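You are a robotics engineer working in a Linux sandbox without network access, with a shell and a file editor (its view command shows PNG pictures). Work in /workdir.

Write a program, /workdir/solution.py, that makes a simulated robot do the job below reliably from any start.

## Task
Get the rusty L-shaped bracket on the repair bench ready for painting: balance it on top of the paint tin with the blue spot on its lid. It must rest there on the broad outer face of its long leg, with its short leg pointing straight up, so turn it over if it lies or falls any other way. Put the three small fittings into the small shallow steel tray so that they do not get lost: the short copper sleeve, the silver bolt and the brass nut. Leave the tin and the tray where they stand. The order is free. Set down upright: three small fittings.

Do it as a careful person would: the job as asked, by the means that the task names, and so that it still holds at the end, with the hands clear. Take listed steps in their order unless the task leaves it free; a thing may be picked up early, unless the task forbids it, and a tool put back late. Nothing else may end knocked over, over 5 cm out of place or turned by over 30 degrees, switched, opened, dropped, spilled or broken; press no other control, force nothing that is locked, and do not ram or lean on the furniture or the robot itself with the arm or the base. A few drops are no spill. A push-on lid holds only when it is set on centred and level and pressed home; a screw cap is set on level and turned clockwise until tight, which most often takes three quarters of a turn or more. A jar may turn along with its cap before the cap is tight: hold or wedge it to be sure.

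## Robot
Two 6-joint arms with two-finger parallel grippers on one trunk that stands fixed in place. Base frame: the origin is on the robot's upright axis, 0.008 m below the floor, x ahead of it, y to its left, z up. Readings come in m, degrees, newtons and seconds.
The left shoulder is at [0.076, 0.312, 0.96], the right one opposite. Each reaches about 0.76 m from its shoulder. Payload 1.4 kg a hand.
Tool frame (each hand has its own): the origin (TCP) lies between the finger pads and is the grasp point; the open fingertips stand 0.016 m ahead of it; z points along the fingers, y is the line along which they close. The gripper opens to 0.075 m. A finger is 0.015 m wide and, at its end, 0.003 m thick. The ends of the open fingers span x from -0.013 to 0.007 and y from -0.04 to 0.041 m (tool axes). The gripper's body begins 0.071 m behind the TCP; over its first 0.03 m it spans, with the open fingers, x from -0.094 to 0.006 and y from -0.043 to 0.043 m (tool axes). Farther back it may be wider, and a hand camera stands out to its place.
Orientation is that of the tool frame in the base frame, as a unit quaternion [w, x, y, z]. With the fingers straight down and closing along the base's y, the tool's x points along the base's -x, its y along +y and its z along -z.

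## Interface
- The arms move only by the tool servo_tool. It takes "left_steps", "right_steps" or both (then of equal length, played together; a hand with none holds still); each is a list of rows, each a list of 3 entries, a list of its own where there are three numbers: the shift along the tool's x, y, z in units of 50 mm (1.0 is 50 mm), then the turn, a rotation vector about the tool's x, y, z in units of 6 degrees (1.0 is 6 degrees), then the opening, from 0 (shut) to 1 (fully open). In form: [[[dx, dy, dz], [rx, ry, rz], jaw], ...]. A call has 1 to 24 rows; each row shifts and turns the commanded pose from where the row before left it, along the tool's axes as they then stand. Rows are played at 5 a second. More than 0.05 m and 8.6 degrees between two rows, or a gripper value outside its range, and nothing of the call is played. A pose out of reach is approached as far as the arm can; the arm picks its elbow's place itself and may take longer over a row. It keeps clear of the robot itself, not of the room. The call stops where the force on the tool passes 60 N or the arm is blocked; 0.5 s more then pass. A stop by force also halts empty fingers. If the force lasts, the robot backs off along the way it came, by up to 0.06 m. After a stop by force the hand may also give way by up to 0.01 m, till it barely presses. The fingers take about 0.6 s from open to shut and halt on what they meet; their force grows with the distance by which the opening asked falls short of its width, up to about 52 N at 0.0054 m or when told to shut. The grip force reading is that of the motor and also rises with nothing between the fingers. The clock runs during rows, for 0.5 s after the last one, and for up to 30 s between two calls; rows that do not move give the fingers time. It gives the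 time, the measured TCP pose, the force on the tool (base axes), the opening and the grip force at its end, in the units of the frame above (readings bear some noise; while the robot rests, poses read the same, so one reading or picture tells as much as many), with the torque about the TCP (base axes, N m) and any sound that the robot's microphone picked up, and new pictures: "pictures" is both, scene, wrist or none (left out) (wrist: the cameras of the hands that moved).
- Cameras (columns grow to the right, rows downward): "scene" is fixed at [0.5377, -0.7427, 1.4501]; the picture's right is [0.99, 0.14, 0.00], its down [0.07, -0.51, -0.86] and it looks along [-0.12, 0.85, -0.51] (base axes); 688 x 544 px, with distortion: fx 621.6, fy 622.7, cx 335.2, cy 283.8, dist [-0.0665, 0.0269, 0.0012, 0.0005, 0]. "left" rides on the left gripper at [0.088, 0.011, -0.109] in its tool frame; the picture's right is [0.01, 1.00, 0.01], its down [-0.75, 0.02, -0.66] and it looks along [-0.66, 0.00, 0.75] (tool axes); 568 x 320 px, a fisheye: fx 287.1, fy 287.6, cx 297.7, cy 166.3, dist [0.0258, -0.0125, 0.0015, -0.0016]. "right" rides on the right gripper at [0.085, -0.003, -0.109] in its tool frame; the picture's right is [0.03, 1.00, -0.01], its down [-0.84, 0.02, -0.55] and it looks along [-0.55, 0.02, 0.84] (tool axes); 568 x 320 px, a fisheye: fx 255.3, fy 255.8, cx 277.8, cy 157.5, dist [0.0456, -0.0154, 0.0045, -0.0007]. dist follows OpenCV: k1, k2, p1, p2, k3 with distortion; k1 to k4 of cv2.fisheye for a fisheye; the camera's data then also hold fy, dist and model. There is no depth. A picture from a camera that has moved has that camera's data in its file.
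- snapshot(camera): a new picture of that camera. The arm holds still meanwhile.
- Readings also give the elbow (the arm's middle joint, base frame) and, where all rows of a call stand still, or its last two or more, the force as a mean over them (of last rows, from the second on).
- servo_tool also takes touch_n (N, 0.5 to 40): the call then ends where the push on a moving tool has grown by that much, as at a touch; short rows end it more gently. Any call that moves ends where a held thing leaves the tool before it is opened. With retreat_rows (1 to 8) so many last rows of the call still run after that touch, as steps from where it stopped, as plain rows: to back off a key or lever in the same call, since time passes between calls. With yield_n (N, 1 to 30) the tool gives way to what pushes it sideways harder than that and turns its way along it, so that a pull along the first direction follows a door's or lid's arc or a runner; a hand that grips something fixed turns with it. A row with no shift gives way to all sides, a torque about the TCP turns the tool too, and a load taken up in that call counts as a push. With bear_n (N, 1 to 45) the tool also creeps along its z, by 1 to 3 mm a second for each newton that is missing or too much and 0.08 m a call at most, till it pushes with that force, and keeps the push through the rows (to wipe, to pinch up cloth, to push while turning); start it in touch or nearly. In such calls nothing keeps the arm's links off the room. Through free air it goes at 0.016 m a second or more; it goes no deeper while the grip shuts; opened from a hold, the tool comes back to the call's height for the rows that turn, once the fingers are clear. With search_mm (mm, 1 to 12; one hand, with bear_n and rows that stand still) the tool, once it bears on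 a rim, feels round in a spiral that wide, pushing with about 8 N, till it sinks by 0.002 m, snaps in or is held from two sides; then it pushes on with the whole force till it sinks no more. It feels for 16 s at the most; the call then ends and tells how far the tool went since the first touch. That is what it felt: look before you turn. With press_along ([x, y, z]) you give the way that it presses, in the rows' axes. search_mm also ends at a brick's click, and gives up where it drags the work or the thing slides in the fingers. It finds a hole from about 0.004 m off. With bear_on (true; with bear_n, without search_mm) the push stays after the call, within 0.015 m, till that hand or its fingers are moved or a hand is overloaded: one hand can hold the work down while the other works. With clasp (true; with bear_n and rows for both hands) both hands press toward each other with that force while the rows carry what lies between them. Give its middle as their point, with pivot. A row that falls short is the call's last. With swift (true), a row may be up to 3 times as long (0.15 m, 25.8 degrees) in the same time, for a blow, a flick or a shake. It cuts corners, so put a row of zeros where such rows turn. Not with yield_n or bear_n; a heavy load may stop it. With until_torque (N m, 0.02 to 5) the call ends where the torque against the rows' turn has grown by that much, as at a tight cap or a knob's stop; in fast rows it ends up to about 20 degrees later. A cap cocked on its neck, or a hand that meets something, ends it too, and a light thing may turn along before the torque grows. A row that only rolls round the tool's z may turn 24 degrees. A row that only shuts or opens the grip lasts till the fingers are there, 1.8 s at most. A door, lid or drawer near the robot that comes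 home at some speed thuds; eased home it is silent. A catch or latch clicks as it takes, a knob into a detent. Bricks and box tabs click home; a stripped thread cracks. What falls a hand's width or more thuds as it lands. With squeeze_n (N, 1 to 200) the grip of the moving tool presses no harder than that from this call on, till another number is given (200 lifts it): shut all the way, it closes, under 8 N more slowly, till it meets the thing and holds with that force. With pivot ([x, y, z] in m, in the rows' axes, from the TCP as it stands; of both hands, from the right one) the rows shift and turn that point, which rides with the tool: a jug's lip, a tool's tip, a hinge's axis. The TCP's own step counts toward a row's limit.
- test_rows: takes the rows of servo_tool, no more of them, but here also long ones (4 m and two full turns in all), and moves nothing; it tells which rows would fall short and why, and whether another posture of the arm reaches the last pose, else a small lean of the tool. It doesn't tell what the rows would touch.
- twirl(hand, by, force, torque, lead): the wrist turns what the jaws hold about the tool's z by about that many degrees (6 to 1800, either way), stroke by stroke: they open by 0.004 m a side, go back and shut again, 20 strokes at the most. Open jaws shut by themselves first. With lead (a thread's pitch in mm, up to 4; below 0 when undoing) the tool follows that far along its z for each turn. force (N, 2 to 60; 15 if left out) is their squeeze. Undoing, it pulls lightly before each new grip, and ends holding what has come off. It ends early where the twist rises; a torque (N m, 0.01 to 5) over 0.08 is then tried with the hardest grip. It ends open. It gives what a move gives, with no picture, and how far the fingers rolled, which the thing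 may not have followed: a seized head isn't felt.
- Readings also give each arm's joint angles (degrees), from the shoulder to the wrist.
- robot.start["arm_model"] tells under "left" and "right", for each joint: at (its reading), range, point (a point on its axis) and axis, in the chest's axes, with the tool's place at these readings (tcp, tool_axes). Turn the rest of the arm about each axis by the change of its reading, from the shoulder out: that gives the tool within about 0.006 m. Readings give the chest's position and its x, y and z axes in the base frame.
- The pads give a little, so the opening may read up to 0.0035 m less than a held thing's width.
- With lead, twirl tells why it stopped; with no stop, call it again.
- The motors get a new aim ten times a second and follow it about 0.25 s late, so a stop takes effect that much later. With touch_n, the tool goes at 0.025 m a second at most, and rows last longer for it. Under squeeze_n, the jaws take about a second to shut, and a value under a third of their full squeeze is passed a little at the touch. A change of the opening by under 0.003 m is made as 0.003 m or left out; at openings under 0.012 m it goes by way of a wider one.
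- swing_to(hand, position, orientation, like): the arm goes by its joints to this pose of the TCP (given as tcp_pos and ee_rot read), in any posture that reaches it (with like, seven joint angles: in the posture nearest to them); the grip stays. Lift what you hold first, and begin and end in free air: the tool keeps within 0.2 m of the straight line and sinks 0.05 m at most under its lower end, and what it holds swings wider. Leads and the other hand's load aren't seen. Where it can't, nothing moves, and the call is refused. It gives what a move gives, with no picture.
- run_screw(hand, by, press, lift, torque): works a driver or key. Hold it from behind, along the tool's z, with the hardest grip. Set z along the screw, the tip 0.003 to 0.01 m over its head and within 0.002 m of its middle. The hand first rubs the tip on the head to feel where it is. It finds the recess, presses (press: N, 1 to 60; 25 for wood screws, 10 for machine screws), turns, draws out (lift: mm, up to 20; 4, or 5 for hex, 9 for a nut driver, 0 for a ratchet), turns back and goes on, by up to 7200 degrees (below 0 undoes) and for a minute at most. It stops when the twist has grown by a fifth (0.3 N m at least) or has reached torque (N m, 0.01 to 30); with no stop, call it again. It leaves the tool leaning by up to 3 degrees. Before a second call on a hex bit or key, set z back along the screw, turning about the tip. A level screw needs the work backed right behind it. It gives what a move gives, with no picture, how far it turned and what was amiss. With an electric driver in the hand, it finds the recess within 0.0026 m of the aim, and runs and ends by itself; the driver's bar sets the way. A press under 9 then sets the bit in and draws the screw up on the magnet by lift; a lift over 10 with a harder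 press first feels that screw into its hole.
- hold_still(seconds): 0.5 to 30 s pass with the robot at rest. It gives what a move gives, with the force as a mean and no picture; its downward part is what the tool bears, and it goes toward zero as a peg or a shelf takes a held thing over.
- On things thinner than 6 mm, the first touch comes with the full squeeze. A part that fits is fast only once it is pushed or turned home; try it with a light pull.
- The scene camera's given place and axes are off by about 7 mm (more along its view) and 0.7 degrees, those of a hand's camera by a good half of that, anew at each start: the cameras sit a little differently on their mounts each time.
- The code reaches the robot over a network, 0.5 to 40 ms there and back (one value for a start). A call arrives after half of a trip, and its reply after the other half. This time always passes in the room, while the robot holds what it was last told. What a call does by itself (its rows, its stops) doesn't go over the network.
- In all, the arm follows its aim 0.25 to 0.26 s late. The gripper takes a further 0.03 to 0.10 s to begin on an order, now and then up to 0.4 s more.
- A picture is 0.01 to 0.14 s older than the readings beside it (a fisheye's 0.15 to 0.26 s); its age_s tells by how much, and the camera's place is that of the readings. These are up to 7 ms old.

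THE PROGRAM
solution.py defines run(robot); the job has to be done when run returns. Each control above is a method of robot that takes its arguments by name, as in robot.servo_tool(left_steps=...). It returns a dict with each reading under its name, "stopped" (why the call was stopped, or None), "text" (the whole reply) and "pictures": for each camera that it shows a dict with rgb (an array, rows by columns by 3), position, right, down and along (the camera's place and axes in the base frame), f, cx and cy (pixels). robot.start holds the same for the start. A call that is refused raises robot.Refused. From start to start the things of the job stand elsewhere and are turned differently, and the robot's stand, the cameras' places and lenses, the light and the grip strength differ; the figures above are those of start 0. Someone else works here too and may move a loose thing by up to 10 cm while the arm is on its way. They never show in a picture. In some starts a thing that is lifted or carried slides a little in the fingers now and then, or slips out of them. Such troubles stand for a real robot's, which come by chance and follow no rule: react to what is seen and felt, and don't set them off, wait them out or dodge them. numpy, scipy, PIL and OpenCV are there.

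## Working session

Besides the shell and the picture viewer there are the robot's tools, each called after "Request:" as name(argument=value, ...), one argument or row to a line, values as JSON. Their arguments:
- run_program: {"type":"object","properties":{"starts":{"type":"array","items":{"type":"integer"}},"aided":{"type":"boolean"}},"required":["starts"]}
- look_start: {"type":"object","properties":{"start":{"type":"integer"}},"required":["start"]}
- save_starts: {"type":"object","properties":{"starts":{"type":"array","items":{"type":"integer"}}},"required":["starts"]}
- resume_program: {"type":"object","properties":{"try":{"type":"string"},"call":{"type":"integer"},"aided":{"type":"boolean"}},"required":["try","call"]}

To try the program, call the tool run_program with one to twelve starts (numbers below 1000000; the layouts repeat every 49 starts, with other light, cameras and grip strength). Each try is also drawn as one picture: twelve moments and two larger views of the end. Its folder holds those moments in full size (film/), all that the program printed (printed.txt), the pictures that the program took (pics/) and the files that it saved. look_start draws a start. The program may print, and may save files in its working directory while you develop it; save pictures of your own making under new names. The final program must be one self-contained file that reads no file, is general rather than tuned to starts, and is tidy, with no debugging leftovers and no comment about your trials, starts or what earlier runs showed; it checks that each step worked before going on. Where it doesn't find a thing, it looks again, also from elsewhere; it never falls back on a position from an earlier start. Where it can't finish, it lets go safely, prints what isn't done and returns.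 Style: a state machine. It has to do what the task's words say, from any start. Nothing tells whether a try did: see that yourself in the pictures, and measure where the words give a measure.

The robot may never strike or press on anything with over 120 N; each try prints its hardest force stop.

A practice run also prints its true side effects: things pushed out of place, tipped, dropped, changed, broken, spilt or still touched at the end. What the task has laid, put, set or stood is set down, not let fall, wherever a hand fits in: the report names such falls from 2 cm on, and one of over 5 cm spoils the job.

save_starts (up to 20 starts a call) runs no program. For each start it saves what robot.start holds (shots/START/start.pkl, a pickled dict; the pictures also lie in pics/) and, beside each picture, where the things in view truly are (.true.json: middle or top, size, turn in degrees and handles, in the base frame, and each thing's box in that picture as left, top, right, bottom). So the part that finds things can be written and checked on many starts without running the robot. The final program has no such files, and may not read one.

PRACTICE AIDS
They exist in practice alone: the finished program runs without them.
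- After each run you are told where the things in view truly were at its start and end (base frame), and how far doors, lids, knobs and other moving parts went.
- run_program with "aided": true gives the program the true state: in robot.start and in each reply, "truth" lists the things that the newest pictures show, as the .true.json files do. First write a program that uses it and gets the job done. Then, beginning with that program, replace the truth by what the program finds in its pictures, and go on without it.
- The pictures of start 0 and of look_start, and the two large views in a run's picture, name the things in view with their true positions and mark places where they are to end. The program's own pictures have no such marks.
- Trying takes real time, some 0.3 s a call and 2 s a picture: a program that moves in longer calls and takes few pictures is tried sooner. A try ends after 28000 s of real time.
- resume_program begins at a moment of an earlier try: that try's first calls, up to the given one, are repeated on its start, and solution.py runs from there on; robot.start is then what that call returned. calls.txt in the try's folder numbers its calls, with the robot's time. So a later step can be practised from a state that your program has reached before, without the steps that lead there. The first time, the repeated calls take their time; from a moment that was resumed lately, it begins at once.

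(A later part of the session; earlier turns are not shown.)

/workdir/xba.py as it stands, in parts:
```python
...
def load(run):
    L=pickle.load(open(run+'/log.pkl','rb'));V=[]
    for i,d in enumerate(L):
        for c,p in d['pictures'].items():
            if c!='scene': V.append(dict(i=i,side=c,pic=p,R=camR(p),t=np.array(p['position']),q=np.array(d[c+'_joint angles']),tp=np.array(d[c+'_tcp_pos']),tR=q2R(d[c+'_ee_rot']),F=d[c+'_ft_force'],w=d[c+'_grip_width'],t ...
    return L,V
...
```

```bash
cd /workdir && cat src/i_world.py src/j_plan.py
```

```text
# ------------------------------------------------------------------------------------------- world

class World:
    """What is known of the bench and the things on it, and how to move and look among them."""

    def __init__(self, robot):
        self.arms = [Arm(robot, side) for side in ("left", "right")]
        self.calibration = Calibration([arm.hand for arm in self.arms])
        self.views = self.calibration.views
        self.things = {}
        self.random = np.random.default_rng(0)

    @property
    def height(self):
        return self.calibration.height

    def other(self, arm):
        return self.arms[1 - self.arms.index(arm)]

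    def in_tray(self, kind):
        if kind not in self.things or TRAY not in self.things:
            return False
        corners = self.things[TRAY].inward(self.things[kind].outward(kind.corners))
        return (np.abs(corners[:, :2]) < TRAY.parts[0].high[:2] - MM).all()

    def gaps(self, arm, joints, opening, load=None, things=None):
        """For each set of joint angles: the least distance from the things, and that from the bench top."""
        if len(joints) == 0:
            return np.zeros(0), np.zeros(0)
        centres, radii = arm.balls(joints, opening)
        if load is not None:
            skin = load.outward(load.kind.skin)
            centres = np.concatenate([carry(arm.linkage.forward(joints), skin), centres], -2)
            radii = np.r_[np.zeros(len(skin)), radii]
        things = self.things.values() if things is None else things
        theirs, their_radii = self.other(arm).balls(self.other(arm).joints, FULL_OPENING)
        theirs = theirs[their_radii > 0.03]
        apart = length(centres[:, ::-3, None] - theirs) - radii[::-3, None] - 0.11
        own_base = length(centres[:, :-15, :2] - arm.linkage.base[:2]) - radii[:-15] - 0.075
        gaps = [thing.gap(centres, radii) for thing in things] + [apart.min((1, 2)), own_base.min(1)]
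        return np.min(gaps, 0), (centres[..., Z] - radii).min(-1) - self.height

    def route(self, arm, goal):
        """A clear way to the goal: straight, or by way of places above and nearer to the shoulder."""
        def lifted(joints, up, back):
            pose = shifted(arm.linkage.forward(joints), turn(Z, joints[0]) @ [-back, 0, up])
            error = joints - arm.as_read(joints)
            return np.clip(arm.linkage.inverse(pose), Linkage.LOWEST + error, Linkage.HIGHEST + error)

        start = arm.joints
        opening = max(arm.opening, arm.jaws)
        ends = np.minimum(*self.gaps(arm, np.array([start, goal]), opening, arm.load))
        detours = grid([0, 0.04, 0.09, 0.15, 0.22], [0, 0.07, 0.16, 0.28])
        for leave, arrive in sorted(itertools.product(detours, repeat=2), key=lambda pair: np.sum(pair)):
            corners = [start, lifted(start, *leave), lifted(goal, *arrive), goal]
            path = np.concatenate([np.linspace(a, b, 2 + int(np.abs((b - a) * [1, 1, 1, 0.5, 0.5, 0.4]).max() / (2 * DEG)))
                                   for a, b in zip(corners, corners[1:])])
            from_ends = length(arm.linkage.forward(path)[:, None, :3, 3] - arm.linkage.forward([start, goal])[:, :3, 3])
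            needed = np.minimum((ends - 2 * MM + 0.15 * from_ends).min(1), 20 * MM)
            if all((np.minimum(*self.gaps(arm, path[k::4], opening, arm.load)) >= needed[k::4]).all() for k in range(4)):
                return corners[1:]
        return None

    def travel(self, arm, goal):
        route = self.route(arm, goal)
        if route is None:
            raise Trouble(f"no clear way for the {arm.side} arm")
        arm.follow(route, pace=1.0 if arm.load is None else 0.7)
        if not arm.aim_is_exact:
            arm.anchor_aim()

    def home(self, arm):
        outward = 35 * DEG * np.sign(arm.linkage.base[Y])
        return arm.linkage.inverse(arm.posture(outward, 0.28, 1.11, 28 * DEG))

    def park(self, arm):
        if np.abs(arm.joints - self.home(arm)).max() > 5 * DEG:
            self.travel(arm, self.home(arm))

    def photograph(self, arm):
        view = arm.picture()
        self.calibration.add(view)
        if self.height is not None:
            self.calibration.adjust()
        return view

    def sweep(self, azimuths):
        """Pictures from well above the bench and close to the shoulders, where nothing can be in the way."""
        for arm in self.arms:
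            side = np.sign(arm.linkage.base[Y])
            middle = np.median(azimuths)
            for azimuth, roll in [(middle - 10, 75), (middle - 10, -75)] + [(azimuth, 0) for azimuth in azimuths]:
                pose = arm.posture(side * azimuth * DEG, 0.29, 1.12, 32 * DEG, side * roll * DEG)
                arm.follow([arm.linkage.inverse(pose)])
                self.photograph(arm)
            arm.follow([self.home(arm)])

    def sharpness(self, hand, cameras, opening, points, hidden_by):
        """How finely cameras at the given poses show the points from above, in pixels a millimetre."""
        sight = points - cameras[:, None, :3, 3]
        pixels = hand.lens.project(sight @ cameras[:, :3, :3])
        clear = ramp(ndimage.distance_transform_edt(np.pad(hand.open_view(opening), 1))[1:-1, 1:-1], 5, 25)
        fine = sample(clear, pixels) * np.sqrt(np.maximum(-unit(sight)[..., Z], 0)) * 0.27 / np.maximum(length(sight), 0.15)
        for k, camera in enumerate(cameras):
            for thing in hidden_by:
                fine[k] *= ~thing.hides(camera[:3, 3], points)
        return fine

    def look(self, points, earlier=(), arms=None):
        """Takes the picture that adds most to what the earlier views show of the points."""
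        screens = [self.things[kind] for kind in (MACHINES, TIN) if kind in self.things]
        known = [(self.sharpness(view.hand, view.pose[None], view.opening, points, screens)[0], unit(points - view.eye))
                 for view in earlier]

        def gain(arm, joints, hidden_by):
            cameras = arm.linkage.forward(joints) @ arm.hand.mount
            directions = unit(points - cameras[:, None, :3, 3])
            before = sum(fine ** 2 * (0.3 + np.exp(8 * ((directions * old).sum(-1) - 1))) for fine, old in known)
            fine = self.sharpness(arm.hand, cameras, arm.opening, points, hidden_by)
            return np.log1p(fine ** 2 / (0.1 + before)).mean(1) / (1 + 0.06 * length(joints - arm.joints))

        choices = []
        lowest = 0.165 if UNSEEN in self.things else 0.04
        for arm in arms or self.arms:
            targets = self.random.choice(points, 1500) - arm.linkage.base
            aside, short, height, pitch, roll, yaw = self.random.uniform(
                [-25 * DEG, -0.03, lowest, -5 * DEG, -112 * DEG, -25 * DEG],
                [25 * DEG, 0.32, lowest + 0.12, 60 * DEG, 112 * DEG, 25 * DEG], (len(targets), 6)).T
            joints = arm.linkage.inverse(arm.posture(np.arctan2(targets[:, Y], targets[:, X]) + aside,
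                                                     length(targets[:, :2]) - short, self.height + height, pitch, roll, yaw))
            joints = joints[arm.margin(joints) > 2 * DEG]
            joints = joints[np.argsort(-gain(arm, joints, []))[:150]]
            joints = joints[np.minimum(*self.gaps(arm, joints, arm.opening, arm.load)) > 25 * MM][:25]
            choices += zip(gain(arm, joints, screens), [arm] * len(joints), joints)
        for worth, arm, joints in sorted(choices, key=lambda choice: -choice[0])[:5]:
            if worth > 0:
                self.park(self.other(arm))
                if self.route(arm, joints) is not None:
                    self.travel(arm, joints)
                    return self.photograph(arm)
        return None
# ---------------------------------------------------------------------------------------- planning

STAND_OFF = 45 * MM
UP = np.array([0, 0, 1.0])


@dataclass
class Visit:
    """How the hand comes to a thing, or leaves it."""

    tool: np.ndarray    # the hand's pose at the thing
    back: np.ndarray    # the direction in which it draws back
    opening: float

    @property
    def outside(self):
        return shifted(self.tool, STAND_OFF * self.back)


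@dataclass
class Transfer:
    """One pick and place."""

    arm: Arm
    thing: Thing
    width: float
    take: Visit
    put: Visit
    goal: np.ndarray    # where the thing is to stand
    support: Thing      # what it is to stand on
    dragged: bool = False


def pinches(thing):
    """Where the fingers may meet a thing, in its own frame: rows of centre, closing direction, width and cost."""
    def rows(part, centres, directions, misfit=0.0):
        centres, directions = np.array(centres, float), np.array(directions, float)
        table = np.c_[directions, np.ptp(part.corners @ directions.T, axis=0), misfit + np.zeros(len(directions))]
        return [np.r_[centre[:3] * MM, sign * row[:3], row[3], row[4] + centre[3]]
                for centre in centres for row in table for sign in (1, -1)]

    kind = thing.kind
    slants = np.array([0, -12, 12, -22, 22, -32, 32, -40, 40, -48, 48, -56, 56]) * DEG
    if kind is BRACKET:
        long_leg, short_leg = kind.parts
        on_short_leg = [(-78.5, y, z, abs(y) / 10 + abs(z - 32) / 20) for y in (-7, 0, 7) for z in (20, 32, 42, 52)]
        return np.array(rows(short_leg, on_short_leg, [(1, 0, 0)])
                        + rows(short_leg, [(-78.5, 0, 20, 0.2), (-78.5, 0, 32, 0)], [(0, 1, 0)], 0.8)
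                        + rows(long_leg, [(-21, 0, 1.5, 1)], [(0, 0, 1)])
                        + (rows(long_leg, [(-21, 0, 1.5, 1)], [(0, 1, 0)]) if thing.rest > 2 else []))
    if kind is BOLT:
        on_shank = [(x, 0, 0, abs(x + 5) / 15) for x in (-11, -5, 4, 13, 21)]
        return np.array(rows(kind.parts[1], on_shank, turn(X, slants)[..., Y])
                        + rows(Solid(kind.corners), [(0, 0, 0, 1.5)], [kind.rests[0][X, :3]]))
    around, slant = grid(np.arange(0, 180, 7.5) * DEG, slants if thing.rest == 0 else [0]).T
    directions = (turn(Z, around) @ turn(Y, slant))[..., X]
    if kind is NUT:
        return np.array(rows(kind.parts[0], [(0, 0, 0, 0)], directions, (np.abs(around % (60 * DEG) / DEG - 30) / 14) ** 2))
    return np.array(rows(kind.parts[0], [(0, 0, z, abs(z - 2) / 20) for z in (-5, 0, 5, 10)], directions))


class Planner:
    """Chooses the arm, the grip and the place for moving a thing."""

    def __init__(self, world):
        self.world = world

    def shortlist(self, costs, count):
        """The cheapest choices, mixed with others at random."""
        order = np.argsort(costs)
        return np.r_[order[:count // 2], self.world.random.permutation(order[count // 2:])[:count // 2]]

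    @staticmethod
    def awkwardness(arm, joints):
        """The cost of postures; infinite where they are out of reach."""
        margin = arm.margin(joints)
        lean = np.pi - joints[..., 1:4].sum(-1)
        cost = (0.6 * (lean - 20 * DEG) ** 2 + 0.5 * joints[..., 4] ** 2 + 0.12 * joints[..., 5] ** 2
                + 0.6 * ramp(margin, 10 * DEG, 0))
        return np.where(margin > 0, cost, np.inf)

    @staticmethod
    def tightness(gaps):
        return np.where(gaps > 1 * MM, 4 * ramp(gaps, 14 * MM, 0) ** 2, np.inf)

    def grips(self, arm, thing, slanted):
        """The tool poses at which the arm can take hold of the thing, with the widths and costs."""
        table = pinches(thing)
        slant = np.abs(table[:, 3:6] @ thing.pose[Z, :3])
        table = table[(slant > 0.1) & (slant < 0.85) if slanted else slant < 0.1]
        which, lean = grid(np.arange(len(table)), np.arange(-54, 85, 3) * DEG).T
        table = table[which.astype(int)]
        closing = table[:, 3:6] @ thing.pose[:3, :3].T
        sideways = unit(np.cross(UP, closing))
        rotation = np.stack([sideways, closing, np.cross(sideways, closing)], -1) @ turn(Y, lean)
        tools = make_pose(rotation, thing.outward(table[:, :3]) - rotation @ [0.5 * MM, 0, 10 * MM])
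        widths = table[:, 6] * thing.size
        floor = thing.outward(thing.kind.corners)[:, Z].min()
        tools[:, Z, 3] += np.maximum(floor + 0.8 * MM - fingertip_height(tools, widths + 3 * MM), 0)
        joints = arm.linkage.inverse(tools)
        costs = table[:, 7] + 4 * np.abs(closing[:, Z]) + self.awkwardness(arm, joints)
        usable = np.flatnonzero(np.isfinite(costs) & ((tools @ arm.hand.mount)[:, Z, 3] > self.world.height + 14 * MM))
        usable = usable[self.shortlist(costs[usable], 700)]
        others = [other for other in self.world.things.values() if other.kind is not thing.kind]
        around, _ = self.world.gaps(arm, joints[usable], widths[usable] + 10 * MM, things=others)
        own, _ = self.world.gaps(arm, joints[usable], widths[usable] + 10 * MM, things=[thing])
        _, below = self.world.gaps(arm, joints[usable], widths[usable] + 3 * MM, things=[])
        costs[usable] += self.tightness(around)
        usable = usable[np.isfinite(costs[usable]) & (own > 1.5 * MM) & (below > 0)]
        return tools[usable], widths[usable], costs[usable]

    def visit(self, arm, thing, tool, width):
        """The roomiest straight way for the hand to and from a thing, and for the thing in the hand."""
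        others = [other for other in self.world.things.values() if other.kind is not thing.kind]
        load = replace(thing, pose=invert(tool) @ thing.pose)
        upward = unit(UP - tool[Z, Y] * tool[:3, Y])
        best, best_room = None, 0.0
        for share in (0.25, 0.0, 0.6, 1.0):
            back = unit((1 - share) * upward - share * tool[:3, Z])
            joints = arm.linkage.inverse(shifted(tool, np.linspace(0, STAND_OFF, 10)[:, None] * back))
            if arm.margin(joints).min() < 0:
                continue
            loaded = self.world.gaps(arm, joints[2:], width, load, others)[0].min()
            for spare in np.array([26, 16, 10]) * MM:
                opening = min(width + spare, FULL_OPENING)
                empty = self.world.gaps(arm, joints, opening, things=others + [thing])[0].min()
                room = min(empty, 8 * MM) * min(loaded, 5 * MM)
                if empty > 0.5 * MM and room > 1.15 * best_room:
                    best, best_room = Visit(tool, back, opening), room
        return best

    def transfer(self, thing, goals, goal_costs, support):
        """The best way of taking the thing to one of the goals."""
        choices = []
        others = [other for other in self.world.things.values() if other.kind is not thing.kind]
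        for arm in self.world.arms:
            tools, widths, costs = self.grips(arm, thing, slanted=False)
            some = self.shortlist(costs, 80)
            tools, widths, costs = tools[some], widths[some], costs[some]
            puts = goals @ (invert(thing.pose) @ tools)[:, None]
            joints = arm.linkage.inverse(puts)
            costs = costs[:, None] + goal_costs + self.awkwardness(arm, joints)
            pairs = np.argwhere(np.isfinite(costs))
            grip, goal = pairs[self.shortlist(costs[np.isfinite(costs)], 1200)].T
            around, below = self.world.gaps(arm, joints[grip, goal], widths[grip] + 10 * MM, things=others)
            totals = costs[grip, goal] + self.tightness(around)
            choices += [(total, arm, tools[i], widths[i], puts[i, j], goals[j])
                        for total, i, j, clear in zip(totals, grip, goal, below > 0) if clear and np.isfinite(total)]
        for k in self.shortlist([choice[0] for choice in choices], 40):
            _, arm, tool, width, put_tool, goal = choices[k]
            take = self.visit(arm, thing, tool, width)
            put = take and self.visit(arm, replace(thing, pose=goal), put_tool, width)
            if put:
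                return Transfer(arm, thing, width, take, put, goal, support)
        return None

    def room(self, thing, poses):
        """The thing's distance from all the others, at each pose."""
        skin = carry(poses, thing.kind.skin * thing.size)
        return np.min([other.gap(skin, 0.0, 80 * MM) for other in self.world.things.values() if other.kind is not thing.kind], 0)

    @staticmethod
    def standing(thing, frame, places, rest=0, step=10):
        """The thing's poses at the given places of a frame, turned every way."""
        resting = make_pose(thing.kind.rests[rest][:3, :3], thing.kind.rests[rest][:3, 3] * thing.size)
        ways = make_pose(turn(Z, np.arange(0, 360, step) * DEG)) @ resting
        if thing.kind in (NUT, SLEEVE) and thing.rest != rest:
            ways = np.r_[ways, ways @ make_pose(turn(X, np.pi))]
        return (frame @ make_pose(position=places)[:, None] @ ways).reshape(-1, 4, 4)

    def goals(self, thing):
        """The poses in which the job wants the thing, their costs, and what it then stands on."""
        if thing.kind is BRACKET:
            tin = self.world.things[TIN]
            poses = self.standing(thing, tin.pose, np.array([[0, 0, TIN_LID * tin.size]]), step=5)
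            poses = poses @ make_pose(position=[-BRACKET_BALANCE * thing.size, 0, 0])
            return poses, self.tightness(self.room(thing, shifted(poses, 14 * MM * UP))), tin
        tray = self.world.things[TRAY]
        places = grid(np.linspace(-33, 33, 11) * MM, np.linspace(-18, 18, 7) * MM, [TRAY_FLOOR])
        poses = self.standing(thing, tray.pose, places, step=15)
        room = self.room(thing, poses)
        poses, room = poses[room > 3 * MM], room[room > 3 * MM]
        spots = carry(tray.pose, places + 5 * MM * UP)
        free = np.min([other.gap(spots[:, None], 0.0) for other in self.world.things.values() if other.kind is not thing.kind], 0)
        left_over = np.minimum(free, Solid(thing.kind.corners).distance(carry(invert(poses), spots))).max(1, initial=0)
        more_to_come = any(not self.world.in_tray(kind) for kind in FITTINGS if kind is not thing.kind)
        return poses, self.tightness(room) + 3 * more_to_come * ramp(left_over, 32 * MM, 16 * MM), tray

    def to_goal(self, thing):
        return self.transfer(thing, *self.goals(thing))

    def to_stopover(self, thing):
        """Moves the thing to a free spot of the bench from which it is easier to go on, and rights it if it can."""
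        bench = self.world.things[MACHINES]
        target = self.world.things[TIN if thing.kind is BRACKET else TRAY].position
        shoulder = min((arm.linkage.base for arm in self.world.arms), key=lambda base: length(base - target))
        places = grid(np.arange(-0.27, -0.06, 0.04), np.arange(-0.62, 0.4, 0.04), [0])
        places = places[length(bench.outward(places) - thing.position) < 0.45]
        next_rests = [[0], [1, 2]] if thing.rest > 2 else [[0]]
        for rests in next_rests + ([[thing.rest]] if thing.rest else []):
            poses = np.concatenate([self.standing(thing, bench.pose, places, rest, step=20) for rest in rests])
            room = self.room(thing, poses)
            from_edge = bench.inward(carry(poses, thing.kind.corners))[..., X].min(1) - BENCH_TOP.low[X]
            costs = (25 * np.maximum(length((poses[:, :3, 3] - shoulder)[:, :2]) - 0.47, 0) + 4 * ramp(room, 80 * MM, 0)
                     + 2 * ramp(from_edge, 0.1, 0) + 2 * length(poses[:, :3, 3] - thing.position))
            free = (room > 15 * MM) & (from_edge > 20 * MM)
            transfer = self.transfer(thing, poses[free], costs[free], bench)
            if transfer:
                return transfer
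        return None

    def drag_nearer(self, thing):
        """For a thing too far off for level jaws: slanted jaws reach farther, and slide it along the bench."""
        others = [other for other in self.world.things.values() if other.kind is not thing.kind]
        choices = [(cost, arm, tool, width) for arm in self.world.arms
                   for tool, width, cost in zip(*self.grips(arm, thing, slanted=True))]
        for k in self.shortlist([choice[0] for choice in choices], 30):
            _, arm, tool, width = choices[k]
            take = self.visit(arm, thing, tool, width)
            inward = (arm.linkage.base - thing.position) * [1, 1, 0]
            angle, distance = grid(np.arange(-60, 61, 15) * DEG, np.arange(0.03, 0.15, 0.02)).T
            shifts = turn(Z, angle) @ unit(inward) * distance[:, None]
            costs = (30 * np.maximum(length(inward - shifts) - 0.64, 0) + 5 * distance
                     + 2 * ramp(self.room(thing, shifted(thing.pose, shifts)), 40 * MM, 0))
            load = replace(thing, pose=invert(tool) @ thing.pose)
            for shift in shifts[np.argsort(costs)] if take else ():
                joints = arm.linkage.inverse(shifted(tool, np.linspace(0.1, 1, 15)[:, None] * shift))
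                if arm.margin(joints).min() > 0 and self.world.gaps(arm, joints, width, load, others)[0].min() > 3 * MM:
                    goal = shifted(thing.pose, shift)
                    put = self.visit(arm, replace(thing, pose=goal), shifted(tool, shift), width)
                    if put:
                        return Transfer(arm, thing, width, take, put, goal, self.world.things[MACHINES], dragged=True)
        return None
```

```bash
cd /workdir && cat x2.py t7.py t5.py dev.py ed.py xtruth.py
```

```text
def run(robot):
    W = World(robot)
    for arm in W.arms:
        up = shifted(arm.pose, [0, 0, max(0, 1.02 - arm.pose[Z, 3])])
        arm.follow([arm.linkage.inverse(p) for p in np.linspace(arm.pose, up, 4)] + [W.home(arm)])
        arm.anchor_aim()
    for azimuths in ([-35, 0, 30], [-70, 60, 85]):
        W.sweep(azimuths)
        for arm in W.arms: arm.hand.find_fingertips([v.rgb for v in W.views if v.hand is arm.hand])
        W.calibration.adjust(30); W.calibration.find_height()
        if W.height is None: continue
        W.calibration.adjust(6)
        M = locate_machines(W.views, W.height)
        note('h', W.height, len(W.calibration.points), M and (M.position, M.score))
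        if M: break
    W.things[MACHINES] = M
    area = M.outward(grid(np.arange(-.33, .03, .07), np.arange(-.66, .5, .07), [0.005]))
    area = area[M.gap(area[:, None], np.zeros(1)) > 0]
    W.things[UNSEEN] = Thing(UNSEEN, M.pose)
    for k in range(8): W.look(area, W.views, arms=[W.arms[k // 4]])
    for arm in W.arms: arm.hand.find_fingertips([v.rgb for v in W.views if v.hand is arm.hand])
    W.calibration.adjust(6)
    M = W.things[MACHINES] = locate_machines(W.views, W.height)
    note('h', W.height, len(W.calibration.points), M.position, M.score)
    del W.things[UNSEEN]
    T = {t['name']: t for _, _, r in robot.log for t in r.get('truth', []) if 'centre' in t}
    names = {BOLT: 'large bolt', NUT: 'large brass nut', SLEEVE: 'large coupling', TRAY: 'drip tray', BRACKET: 'rusty bracket', TIN: 'bedroom paint tin', CARDS: 'card stand'}
    for k, n in names.items():
        W.things[k] = Thing(k, make_pose(turn(Z, T[n]['yaw'] * DEG), T[n]['centre'][:2] + [W.height]) @ k.rests[0])
    for k in (BOLT, NUT, SLEEVE, TRAY, BRACKET, TIN):
        seen = []
        pts = W.things[k].outward(k.corners)
        if k is TIN: pts = pts[40:] + [0, 0, .003]
        for i in range(2 if k in FITTINGS else 1):
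            v = W.look(pts, seen); seen += [v] if v else []
            note(k.name, len(W.views) - 1)
from dev import *
import xtruth
class Mock:
    def __init__(s,k): s.start=pickle.load(open(f'shots/{k}/start.pkl','rb'))
def alltruth(s):
    T=truth(s)
    for k in (s+49,):
        if k<60: T={**xtruth.truth(k),**T}
    for f in glob.glob(f'runs/011_start{s}'): T={**truths(loadlog(f[5:])),**T}
    return T
def world(s):
    T=alltruth(s);b=xtruth.benchframe(T)
    if b is None: return None
    W=World(Mock(s));W.calibration.height=b[0][2];W.things[MACHINES]=Thing(MACHINES,make_pose(b[1],b[0]))
    for a in W.arms:
        P=a.linkage.forward(W.home(a));a.reply=dict(a.reply,**{a.side+'_tcp_pos':P[:3,3],a.side+'_ee_rot':np.roll(Rotation.from_matrix(P[:3,:3]).as_quat(),1)})
    for k,n in NAMES.items():
        if n in T: W.things[k]=Thing(k,make_pose(turn(Z,(T[n]['yaw']+30*(k is NUT))*DEG),T[n]['centre'][:2]+[W.height])@k.rests[0])
    return W
def desc(t):
    f=lambda v:'p%.0f s%.0f o%.0f'%(np.arccos(-v.tool[2,2])/DEG*np.sign(-v.tool[2,0]+1e-9),np.arcsin(v.tool[2,1])/DEG,(v.opening-t.width)*1e3)
    return f'{t.thing.kind.name.split()[1][:3]}{t.thing.rest}{t.arm.side[0].upper()} w{t.width*1e3:.0f} {f(t.take)}/{(t.put.opening-t.width)*1e3:.0f}'
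def solve(W,todo):
    P=Planner(W);o=[]
    for it in range(9):
        if not todo: break
        t=next(((n,t) for n,f in enumerate((P.to_goal,P.to_stopover,P.drag_nearer)) for k in todo for t in [f(W.things[k])] if t),None)
        if t is None: break
        n,t=t;k=t.thing.kind;W.things[k]=replace(t.thing,pose=t.goal);o.append(['','STOP ','DRAG '][n]+desc(t))
        if n==0: todo.remove(k)
    return ' | '.join(o)+(' FAIL %s'%[k.name for k in todo] if todo else '')
if __name__=='__main__':
  for s in map(int,sys.argv[1:]):
    W=world(s)
    if W is None or TRAY not in W.things: continue
    t0=time.time();o=solve(W,[k for k in (*FITTINGS,BRACKET) if k in W.things]);print(s,'%.0fs'%(time.time()-t0),o,flush=True)
from dev import *
ims=[]
for r in SETS:
    V,h,M,th,T=cached(r);g=M.outward(grid(np.arange(-.33,0,.015),np.arange(-.66,.6,.015),[0]))
    for v in V: v.compare_with_wood(g)
    n=int([l for l in open(f'runs/{r}/notes.txt') if 'bolt' in l][0].split()[-1]);sc=[M,th[CARDS]];t0=time.time();o=''
    for k in (TIN,TRAY,BRACKET,SLEEVE,NUT,BOLT):
        F=search(k,V[:n],sc,M.pose,[-.345,-.75],[.06,.45])
        if not F: o+=' | none';continue
        t=F[0];other=max([f.score for f in F if length(f.position-t.position)>.02 or f.rest!=t.rest or abs(dyaw(f,t))>40]+[0])
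        t2=fit(t,V[n:],sc,level_spread(k,3*MM,1.5*MM,.04));sc.append(t)
        o+=' | %.2f/%.2f r%d e%.0f y%.0f >%.2f s%.2f z%.1f'%(t.score,other,t.rest,length(t.position-th[k].position)*1e3,dyaw(t2,th[k]),t2.score,t2.size*np.ptp(k.corners[:,0])/T[NAMES[k]]['size'][0],(t2.outward(k.corners)[:,2].min()-h)*1e3)
        if r in SETS[:4]: ims+=[draw(v,[t2],t2.outward(k.corners).mean(0),k.radius*1.15) for v in (bestviews(V,t2,2)*2)[:2 if k in (BOLT,BRACKET,TRAY) else 1]]
    print(r[9:],n,'%.0fs'%(time.time()-t0),o)
mont(ims,9,'v/a.png')
import os;os.environ['OMP_NUM_THREADS']='1';os.environ['OPENBLAS_NUM_THREADS']='1'
import glob,pickle,sys,time,json
for _f in sorted(glob.glob('/workdir/src/[a-z]_*.py')): exec(compile(open(_f).read(),_f,'exec'))
from mont import mont
np.set_printoptions(suppress=True,precision=3,linewidth=170)
def truth(s):
    T={}
    for c in ['left','right','scene']:
        for x in json.load(open(f'/workdir/shots/{s%49}/pics/000_{c}.true.json'))['things']:
            if 'centre' in x: T[x['name']]=x
    return T
def note(*a): print(*a)
def loadlog(r): return pickle.load(open(glob.glob(f'/workdir/runs/{r}/log.pkl')[-1],'rb'))
def pics(r,sel=None,cols=4,scale=.85,out='v/a.png'):
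    ims=[];lb=[];k=0
    for i,(n,a,d) in enumerate(loadlog(r)):
        for c,p in d['pictures'].items():
            if i:
                if sel is None or k in sel: ims.append(p['rgb'][::-1,::-1,::-1] if c!='scene' else p['rgb'][...,::-1]);lb.append(f'{k}:{i}{c[0]}')
                k+=1
    mont(ims,cols,out,scale,lb)
class End(BaseException): pass
class Replay:
    class Refused(Exception): pass
    def __init__(s,r,stop=None): s.all=loadlog(r);s.start=s.all[0][2];s.i=0;s.stop=stop or len(s.all)-1
    @property
    def log(s): return s.all[:s.i+1]
    def __getattr__(s,n):
        def f(**k):
            if s.i>=s.stop: raise End()
            s.i+=1;return s.all[s.i][2]
        return f
def truths(L):
    T={}
    for _,_,r in L:
        for t in r.get('truth',[]):
            if 'centre' in t: T.setdefault(t['name'],t)
    return T
def calib(r,n=99,inc=False):
    L=loadlog(r)
    if isinstance(L[0],dict): L=[(0,0,d) for d in L if d['tag'] in('v','start')]
    H=[HandModel(s,L[0][2]) for s in('left','right')];C=Calibration(H)
    V=[(h,d,i) for i,(_,_,d) in enumerate(L) if i for h in H if h.side in d['pictures']][:n]
    for h in H: h.find_fingertips([d['pictures'][h.side]['rgb'] for g,d,_ in V if g is h][:9])
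    first=10 if any(g is H[1] for g,_,_ in V[:10]) else len(V)
    for k,(h,d,i) in enumerate(V):
        v=View(h,d);v.call=i;v.truth={t['name']:t for t in d.get('truth',[]) if 'centre' in t};C.add(v)
        if k==first-1: C.adjust(30);C.find_height();C.adjust(6)
        elif k>=first: C.adjust()
    C.adjust(3)
    return C,{**truth(int(r.split('start')[1])),**truths(L)}
def blob(C,p,ch,r=.05):
    O=[]
    for v in C.views:
        m=(paints(v.rgb)[...,ch]>.5).astype(np.uint8);n,lab,st,mid=cv2.connectedComponentsWithStats(m);op=v.hand.open_view(.075);op[[0,-1]]=0;op[:,[0,-1]]=0
        for k in range(1,n):
            if st[k,4]<12: continue
            d=unit(v.rays(np.argwhere(lab==k)[:,::-1]).mean(0))
            if length(np.cross(d,p-v.eye))<r and op[lab==k].all(): O.append((v.eye,d))
    if len(O)<2: return None
    E,D=map(np.array,zip(*O));P=np.eye(3)-D[:,:,None]*D[:,None];x=np.array(p)
    for s in (.03,.02,.01,.005,.003,.002,.001,.001):
        e=length(np.cross(D,x-E));w=1/(1+(e/s)**2)**2;x=np.linalg.solve((P*w[:,None,None]).sum(0),np.einsum('n,nij,nj->i',w,P,E))
    return x if (e<.002).sum()>=3 else None
NAMES={BOLT:'large bolt',NUT:'large brass nut',SLEEVE:'large coupling',TRAY:'drip tray',BRACKET:'rusty bracket',TIN:'bedroom paint tin',CARDS:'card stand'}
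def cached(r):
    f=f'/workdir/v/c_{r}.pkl'
    if not os.path.exists(f):
        C,T=calib(r);M=locate_machines(C.views[:18],C.height)
        pickle.dump((C.views,C.height,M.pose,T),open(f,'wb'))
    V,h,Mp,T=pickle.load(open(f,'rb'));M=Thing(MACHINES,Mp)
    a,b=(np.array(T[k]['centre']) for k in('paint shaker start button','wire wheel'))
    G=Mp@invert(make_pose(turn(Z,np.arctan2(*(b-a)[1::-1])-np.arctan2(-.685,-.104)),a-[0,0,.05]))
    th={k:Thing(k,G@make_pose(turn(Z,T[n]['yaw']*DEG),T[n]['centre'][:2]+[a[2]-.05])@k.rests[0]) for k,n in NAMES.items()}
    return V,h,M,th,T
SETS=['010_start0']+[f'011_start{s}' for s in(1,3,6,8,14,19,27,40)]
def crop(v,img,p,half,px=110):
    c=v.project(p);s=px/(2*half*270/length(p-v.eye));A=np.array([[-s,0,px/2+s*c[0]],[0,-s,px/2+s*c[1]]])
    return cv2.warpAffine(img,A,(px,px),flags=cv2.INTER_CUBIC),A
def bestviews(V,t,n):
    P=t.outward(t.kind.corners);return sorted([v for v in V if sample(v.hand.open_view(v.opening),v.project(P)).mean()>.9],key=lambda v:length(v.eye-t.position))[:n]
def draw(v,things,p,half,px=190):
    im,A=crop(v,np.clip(v.rgb[...,::-1]*1.2,0,255).astype(np.uint8),p,half,px)
    for t in things:
        for part,_ in t.kind.looks:
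            for q in v.project(t.outward(outline(t,part,v)[0]))@A[:,:2].T+A[:,2]: cv2.circle(im,tuple((q*4).astype(int).tolist()),3,(255,255,0),-1,cv2.LINE_AA,2)
    return im
def yaw(t): return np.arctan2(t.pose[1,0],t.pose[0,0])/DEG
def dyaw(a,b):
    r=a.kind.repeat/DEG;return 0 if r==0 else (yaw(a)-yaw(b)+r/2)%r-r/2
import glob
def rep(a,b,n=1):
    hits=[f for f in glob.glob('/workdir/src/[a-z]_*.py') if a in open(f).read()]
    assert len(hits)==1,(a[:60],hits)
    t=open(hits[0]).read();assert n==0 or t.count(a)==n,(a[:60],t.count(a));open(hits[0],'w').write(t.replace(a,b))
def cut(a,b,new):
    hits=[f for f in glob.glob('/workdir/src/[a-z]_*.py') if a in open(f).read()]
    assert len(hits)==1,(a[:60],hits)
    t=open(hits[0]).read();assert t.count(a)==1,a;i=t.index(a);j=t.index(b,i+1) if b else len(t);open(hits[0],'w').write(t[:i]+new+t[j:])
from xba import *
import json
def truth(s):
    T={}
    for c in ['left','right','scene']:
        for x in json.load(open(f'shots/{s}/pics/000_{c}.true.json'))['things']:
            if 'centre' in x: T[x['name']]=x
            elif x['name'] not in T: T[x['name']]=dict(x,centre=x['top'])
    return T
REF={}
def benchframe(T):
    z=T['bedroom paint tin']['foot_top_z'][0]
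    pts=[(np.array(T[k]['centre'][:2]),REF[k][:2]) for k in REF if k in T]
    yaw=None
    for k,o in (('wire wheel',90),('paint shaker start button',0),('ultrasonic cleaner start button',0),('wire wheel switch',-90)):
        if k in T: yaw=np.arctan2(T[k]['axis'][1],T[k]['axis'][0])+np.radians(o)
    if len(pts)>1:
        a=np.array([p[0] for p in pts])@[1,1j];b=np.array([p[1] for p in pts])@[1,1j]
        if np.abs(b-b.mean()).max()>0.12: yaw=np.angle(((a-a.mean())*np.conj(b-b.mean())).sum())
    if yaw is None: return None
    R=rz(yaw);o=np.mean([a-R[:2,:2]@b for a,b in pts],0)
    return np.r_[o,z],R
_R=rz(np.radians(4.0))
for k,c in {'paint shaker start button':[0.694,0.186,0.958],'wire wheel':[0.638,-0.505,1.058],'wire wheel switch':[0.562,-0.657,0.953],'paint shaker door':[0.686,0.259,1.113],'shredder switch':[0.688,0.556,1.066]}.items():
    REF[k]=_R.T@(np.array(c)-[0.694,0.186,0.908])
REF['ultrasonic cleaner start button']=np.array([0.008,-0.33,0.04])
def scenecam(s):
    d=pickle.load(open(f'shots/{s}/start.pkl','rb'));p=d['pictures']['scene'];R0=camR(p);t0=p['position']
    th=[x for x in json.load(open(f'shots/{s}/pics/000_scene.true.json'))['things'] if x.get('tilt')==0 and 'box' in x]
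    C=np.array([[a,b,c] for a in(-.5,.5) for b in(-.5,.5) for c in(-.5,.5)])
    def f(x):
        R=Ro.from_rotvec(x[:3]).as_matrix()@R0;r=[x[:3]/0.012,x[3:]/0.007]
        for o in th:
            uv=projc(p,((C*o['size'])@rz(np.radians(o['yaw'])).T+o['centre']-t0-x[3:])@R);r.append((np.r_[uv.min(0),uv.max(0)]-o['box'])/0.5)
        return np.concatenate(r)
    r=least_squares(f,np.zeros(6),loss='soft_l1');x=r.x
    return d,p,Ro.from_rotvec(x[:3]).as_matrix()@R0,t0+x[3:],x,np.median(np.abs(r.fun[6:]))*.5
if __name__=='__main__':
    np.set_printoptions(suppress=True,precision=3,linewidth=170)
    print(REF)
    import collections;A=collections.defaultdict(list)
    for s in range(60):
        T=truth(s);b=benchframe(T)
        if b is None: continue
        for k,x in T.items(): A[k].append(b[1].T@(np.array(x['centre'])-b[0]))
        A['robot'].append(b[1].T@(-b[0]))
    for k,v in A.items(): print(k,len(v),np.min(v,0),np.max(v,0))
    for s in range(6): print(scenecam(s)[4:])
```

View /workdir/start0/pics/000_scene.png

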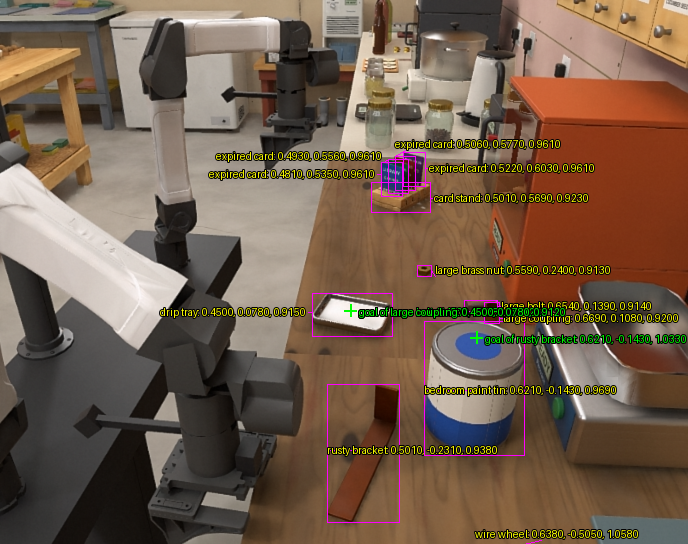

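```bash
cd /workdir && python - <<'E'
import json
for s in (0,19,40):
  for x in json.load(open(f'shots/{s}/pics/000_scene.true.json'))['things']:
    if any(k in x['name'] for k in ('bolt','nut','coupl','tray','bracket','tin')): print(s,{k:v for k,v in x.items() if k!='box'})
E
(time python t7.py 0 1 6 8 14 19 27) 2>&1 | tail -12 & (python t7.py 28 32 35 36 40 47) 2>&1 | tail; wait
```

```text
0 {'name': 'rusty bracket', 'centre': [0.501, -0.231, 0.938], 'size': [0.16, 0.03, 0.06], 'yaw': -104.0, 'tilt': 0, 'foot_top_z': [0.908, 0.968]}
0 {'name': 'bedroom paint tin', 'centre': [0.621, -0.143, 0.969], 'size': [0.106, 0.106, 0.122], 'yaw': 164.0, 'tilt': 0, 'foot_top_z': [0.908, 1.03]}
0 {'name': 'large bolt', 'centre': [0.654, 0.139, 0.914], 'size': [0.054, 0.017, 0.015], 'yaw': 21.0, 'tilt': 4, 'foot_top_z': [0.905, 0.923]}
0 {'name': 'drip tray', 'top': [0.45, 0.078, 0.912], 'size': [0.108, 0.073], 'yaw': -11.0}
0 {'name': 'large brass nut', 'centre': [0.559, 0.24, 0.913], 'size': [0.024, 0.021, 0.01], 'yaw': 140.0, 'tilt': 0, 'foot_top_z': [0.908, 0.918]}
0 {'name': 'large coupling', 'centre': [0.669, 0.108, 0.92], 'size': [0.023, 0.023, 0.024], 'yaw': -108.0, 'tilt': 0, 'foot_top_z': [0.908, 0.931]}
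0 {'name': 'drip tray', 'centre': [0.45, 0.078, 0.915], 'size': [0.113, 0.079, 0.014], 'yaw': -11.0, 'tilt': 0, 'foot_top_z': [0.908, 0.922]}
19 {'name': 'rusty bracket', 'centre': [0.521, -0.243, 0.935], 'size': [0.16, 0.03, 0.06], 'yaw': 48.0, 'tilt': 0, 'foot_top_z': [0.905, 0.965]}
19 {'name': 'bedroom paint tin', 'centre': [0.706, -0.078, 0.966], 'size': [0.106, 0.106, 0.122], 'yaw': -25.0, 'tilt': 0, 'foot_top_z': [0.905, 1.027]}
19 {'name': 'large bolt', 'centre': [0.712, 0.009, 0.911], 'size': [0.054, 0.017, 0.015], 'yaw': 6.0, 'tilt': 4, 'foot_top_z': [0.902, 0.92]}
19 {'name': 'drip tray', 'top': [0.534, 0.154, 0.909], 'size': [0.106, 0.072], 'yaw': -15.0}
19 {'name': 'large brass nut', 'centre': [0.662, 0.136, 0.91], 'size': [0.023, 0.02, 0.01], 'yaw': 86.0, 'tilt': 0, 'foot_top_z': [0.905, 0.915]}
19 {'name': 'large coupling', 'centre': [0.717, 0.115, 0.917], 'size': [0.023, 0.023, 0.024], 'yaw': 106.0, 'tilt': 0, 'foot_top_z': [0.905, 0.929]}
19 {'name': 'drip tray', 'centre': [0.534, 0.154, 0.912], 'size': [0.112, 0.078, 0.014], 'yaw': -15.0, 'tilt': 0, 'foot_top_z': [0.905, 0.919]}
40 {'name': 'rusty bracket', 'centre': [0.644, -0.174, 0.939], 'size': [0.16, 0.03, 0.06], 'yaw': -5.0, 'tilt': 0, 'foot_top_z': [0.909, 0.969]}
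40 {'name': 'bedroom paint tin', 'centre': [0.738, -0.041, 0.97], 'size': [0.106, 0.106, 0.122], 'yaw': 68.0, 'tilt': 0, 'foot_top_z': [0.909, 1.031]}
40 {'name': 'large bolt', 'centre': [0.771, 0.131, 0.915], 'size': [0.054, 0.017, 0.015], 'yaw': 118.0, 'tilt': 4, 'foot_top_z': [0.906, 0.924]}
40 {'name': 'drip tray', 'top': [0.535, 0.196, 0.913], 'size': [0.101, 0.069], 'yaw': -94.0}
40 {'name': 'large brass nut', 'centre': [0.517, 0.326, 0.914], 'size': [0.022, 0.019, 0.009], 'yaw': -146.0, 'tilt': 0, 'foot_top_z': [0.909, 0.918]}
40 {'name': 'large coupling', 'centre': [0.796, 0.197, 0.921], 'size': [0.022, 0.022, 0.023], 'yaw': 74.0, 'tilt': 0, 'foot_top_z': [0.909, 0.932]}
40 {'name': 'drip tray', 'centre': [0.535, 0.196, 0.916], 'size': [0.107, 0.074, 0.013], 'yaw': -94.0, 'tilt': 0, 'foot_top_z': [0.909, 0.922]}
28 4s nut0L w20 p30 s0 o26/16 | sle0L w23 p27 s0 o26/16 | bra0R w3 p48 s0 o26/26 FAIL ['silver bolt']
32 3s nut0L w22 p48 s0 o26/16 | DRAG bol0L w8 p54 s-22 o26/26 | bol0L w8 p48 s0 o26/16 FAIL ['copper sleeve', 'rusty bracket']
35 4s nut0L w20 p30 s0 o26/16 | sle0L w23 p18 s0 o26/16 | bra0R w3 p42 s0 o26/26 FAIL ['silver bolt']
40 13s nut0L w20 p33 s0 o26/16 | STOP bra0R w30 p36 s0 o26/26 | STOP bra0R w3 p45 s0 o26/26 | STOP bra0R w3 p21 s0 o26/26 | STOP bra0R w3 p21 s0 o26/26 | STOP bra0R w3 p21 s0 o26/26 | STOP bra0R w3 p21 s0 o26/26 | STOP bra0R w3 p21 s0 o26/26 | STOP bra0R w3 p21 s0 o26/26 FAIL ['silver bolt', 'copper sleeve', 'rusty bracket']
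0 2s bol0L w8 p42 s0 o16/26 | nut0L w20 p33 s0 o26/10 | sle0L w23 p54 s0 o16/26 | bra0R w3 p45 s0 o26/26
1 4s bol0L w8 p24 s0 o26/26 | nut0L w20 p30 s0 o26/10 | sle0L w23 p21 s0 o26/10 | bra0R w3 p39 s0 o26/26
6 37s nut0L w20 p36 s0 o26/16 | sle0R w23 p36 s0 o26/16 | DRAG bol0L w8 p58 s32 o26/26 | STOP bol0L w8 p51 s0 o26/26 | STOP bol0R w8 p15 s0 o26/26 | STOP bol0R w8 p18 s0 o26/26 | STOP bol0R w8 p18 s0 o26/26 | STOP bol0R w8 p18 s0 o26/26 | STOP bol0R w8 p18 s0 o26/26 FAIL ['silver bolt', 'rusty bracket']
8 12s nut0R w20 p33 s0 o26/16 | sle0R w23 p54 s0 o16/26 | bra0R w30 p45 s0 o26/26 | DRAG bol0R w8 p43 s-32 o16/26 | STOP bol0R w54 p42 s0 o21/21 | STOP bol0R w54 p33 s0 o21/21 | STOP bol0R w8 p-24 s0 o26/26 | STOP bol0R w8 p-24 s0 o26/26 | STOP bol0R w8 p-24 s0 o26/26 FAIL ['silver bolt']
14 11s nut0L w20 p30 s0 o26/16 | bra0R w3 p33 s0 o26/26 | DRAG bol0L w8 p37 s22 o26/26 | bol0L w54 p24 s0 o21/10 | DRAG sle0L w32 p58 s32 o16/26 | sle0L w23 p54 s0 o26/16
19 12s nut0L w20 p42 s0 o26/16 | STOP bra0R w3 p18 s0 o26/26 | STOP bra0R w3 p21 s0 o26/26 | STOP bra0R w3 p21 s0 o26/26 | STOP bra0R w3 p21 s0 o26/26 | STOP bra0R w3 p21 s0 o26/26 | STOP bra0R w3 p21 s0 o26/26 | STOP bra0R w3 p21 s0 o26/26 | STOP bra0R w3 p21 s0 o26/26 FAIL ['silver bolt', 'copper sleeve', 'rusty bracket']
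27 16s bol0L w8 p27 s0 o26/16 | nut0L w20 p48 s0 o26/16 | bra0R w3 p39 s0 o26/26 | STOP sle0L w23 p39 s0 o26/26 | STOP sle0L w23 p21 s0 o26/26 | STOP sle0L w23 p21 s0 o26/26 | STOP sle0L w23 p21 s0 o26/26 | STOP sle0L w23 p21 s0 o26/26 | STOP sle0L w23 p21 s0 o26/26 FAIL ['copper sleeve']

real	1m35.473s
user	1m30.013s
sys	0m5.015s
```

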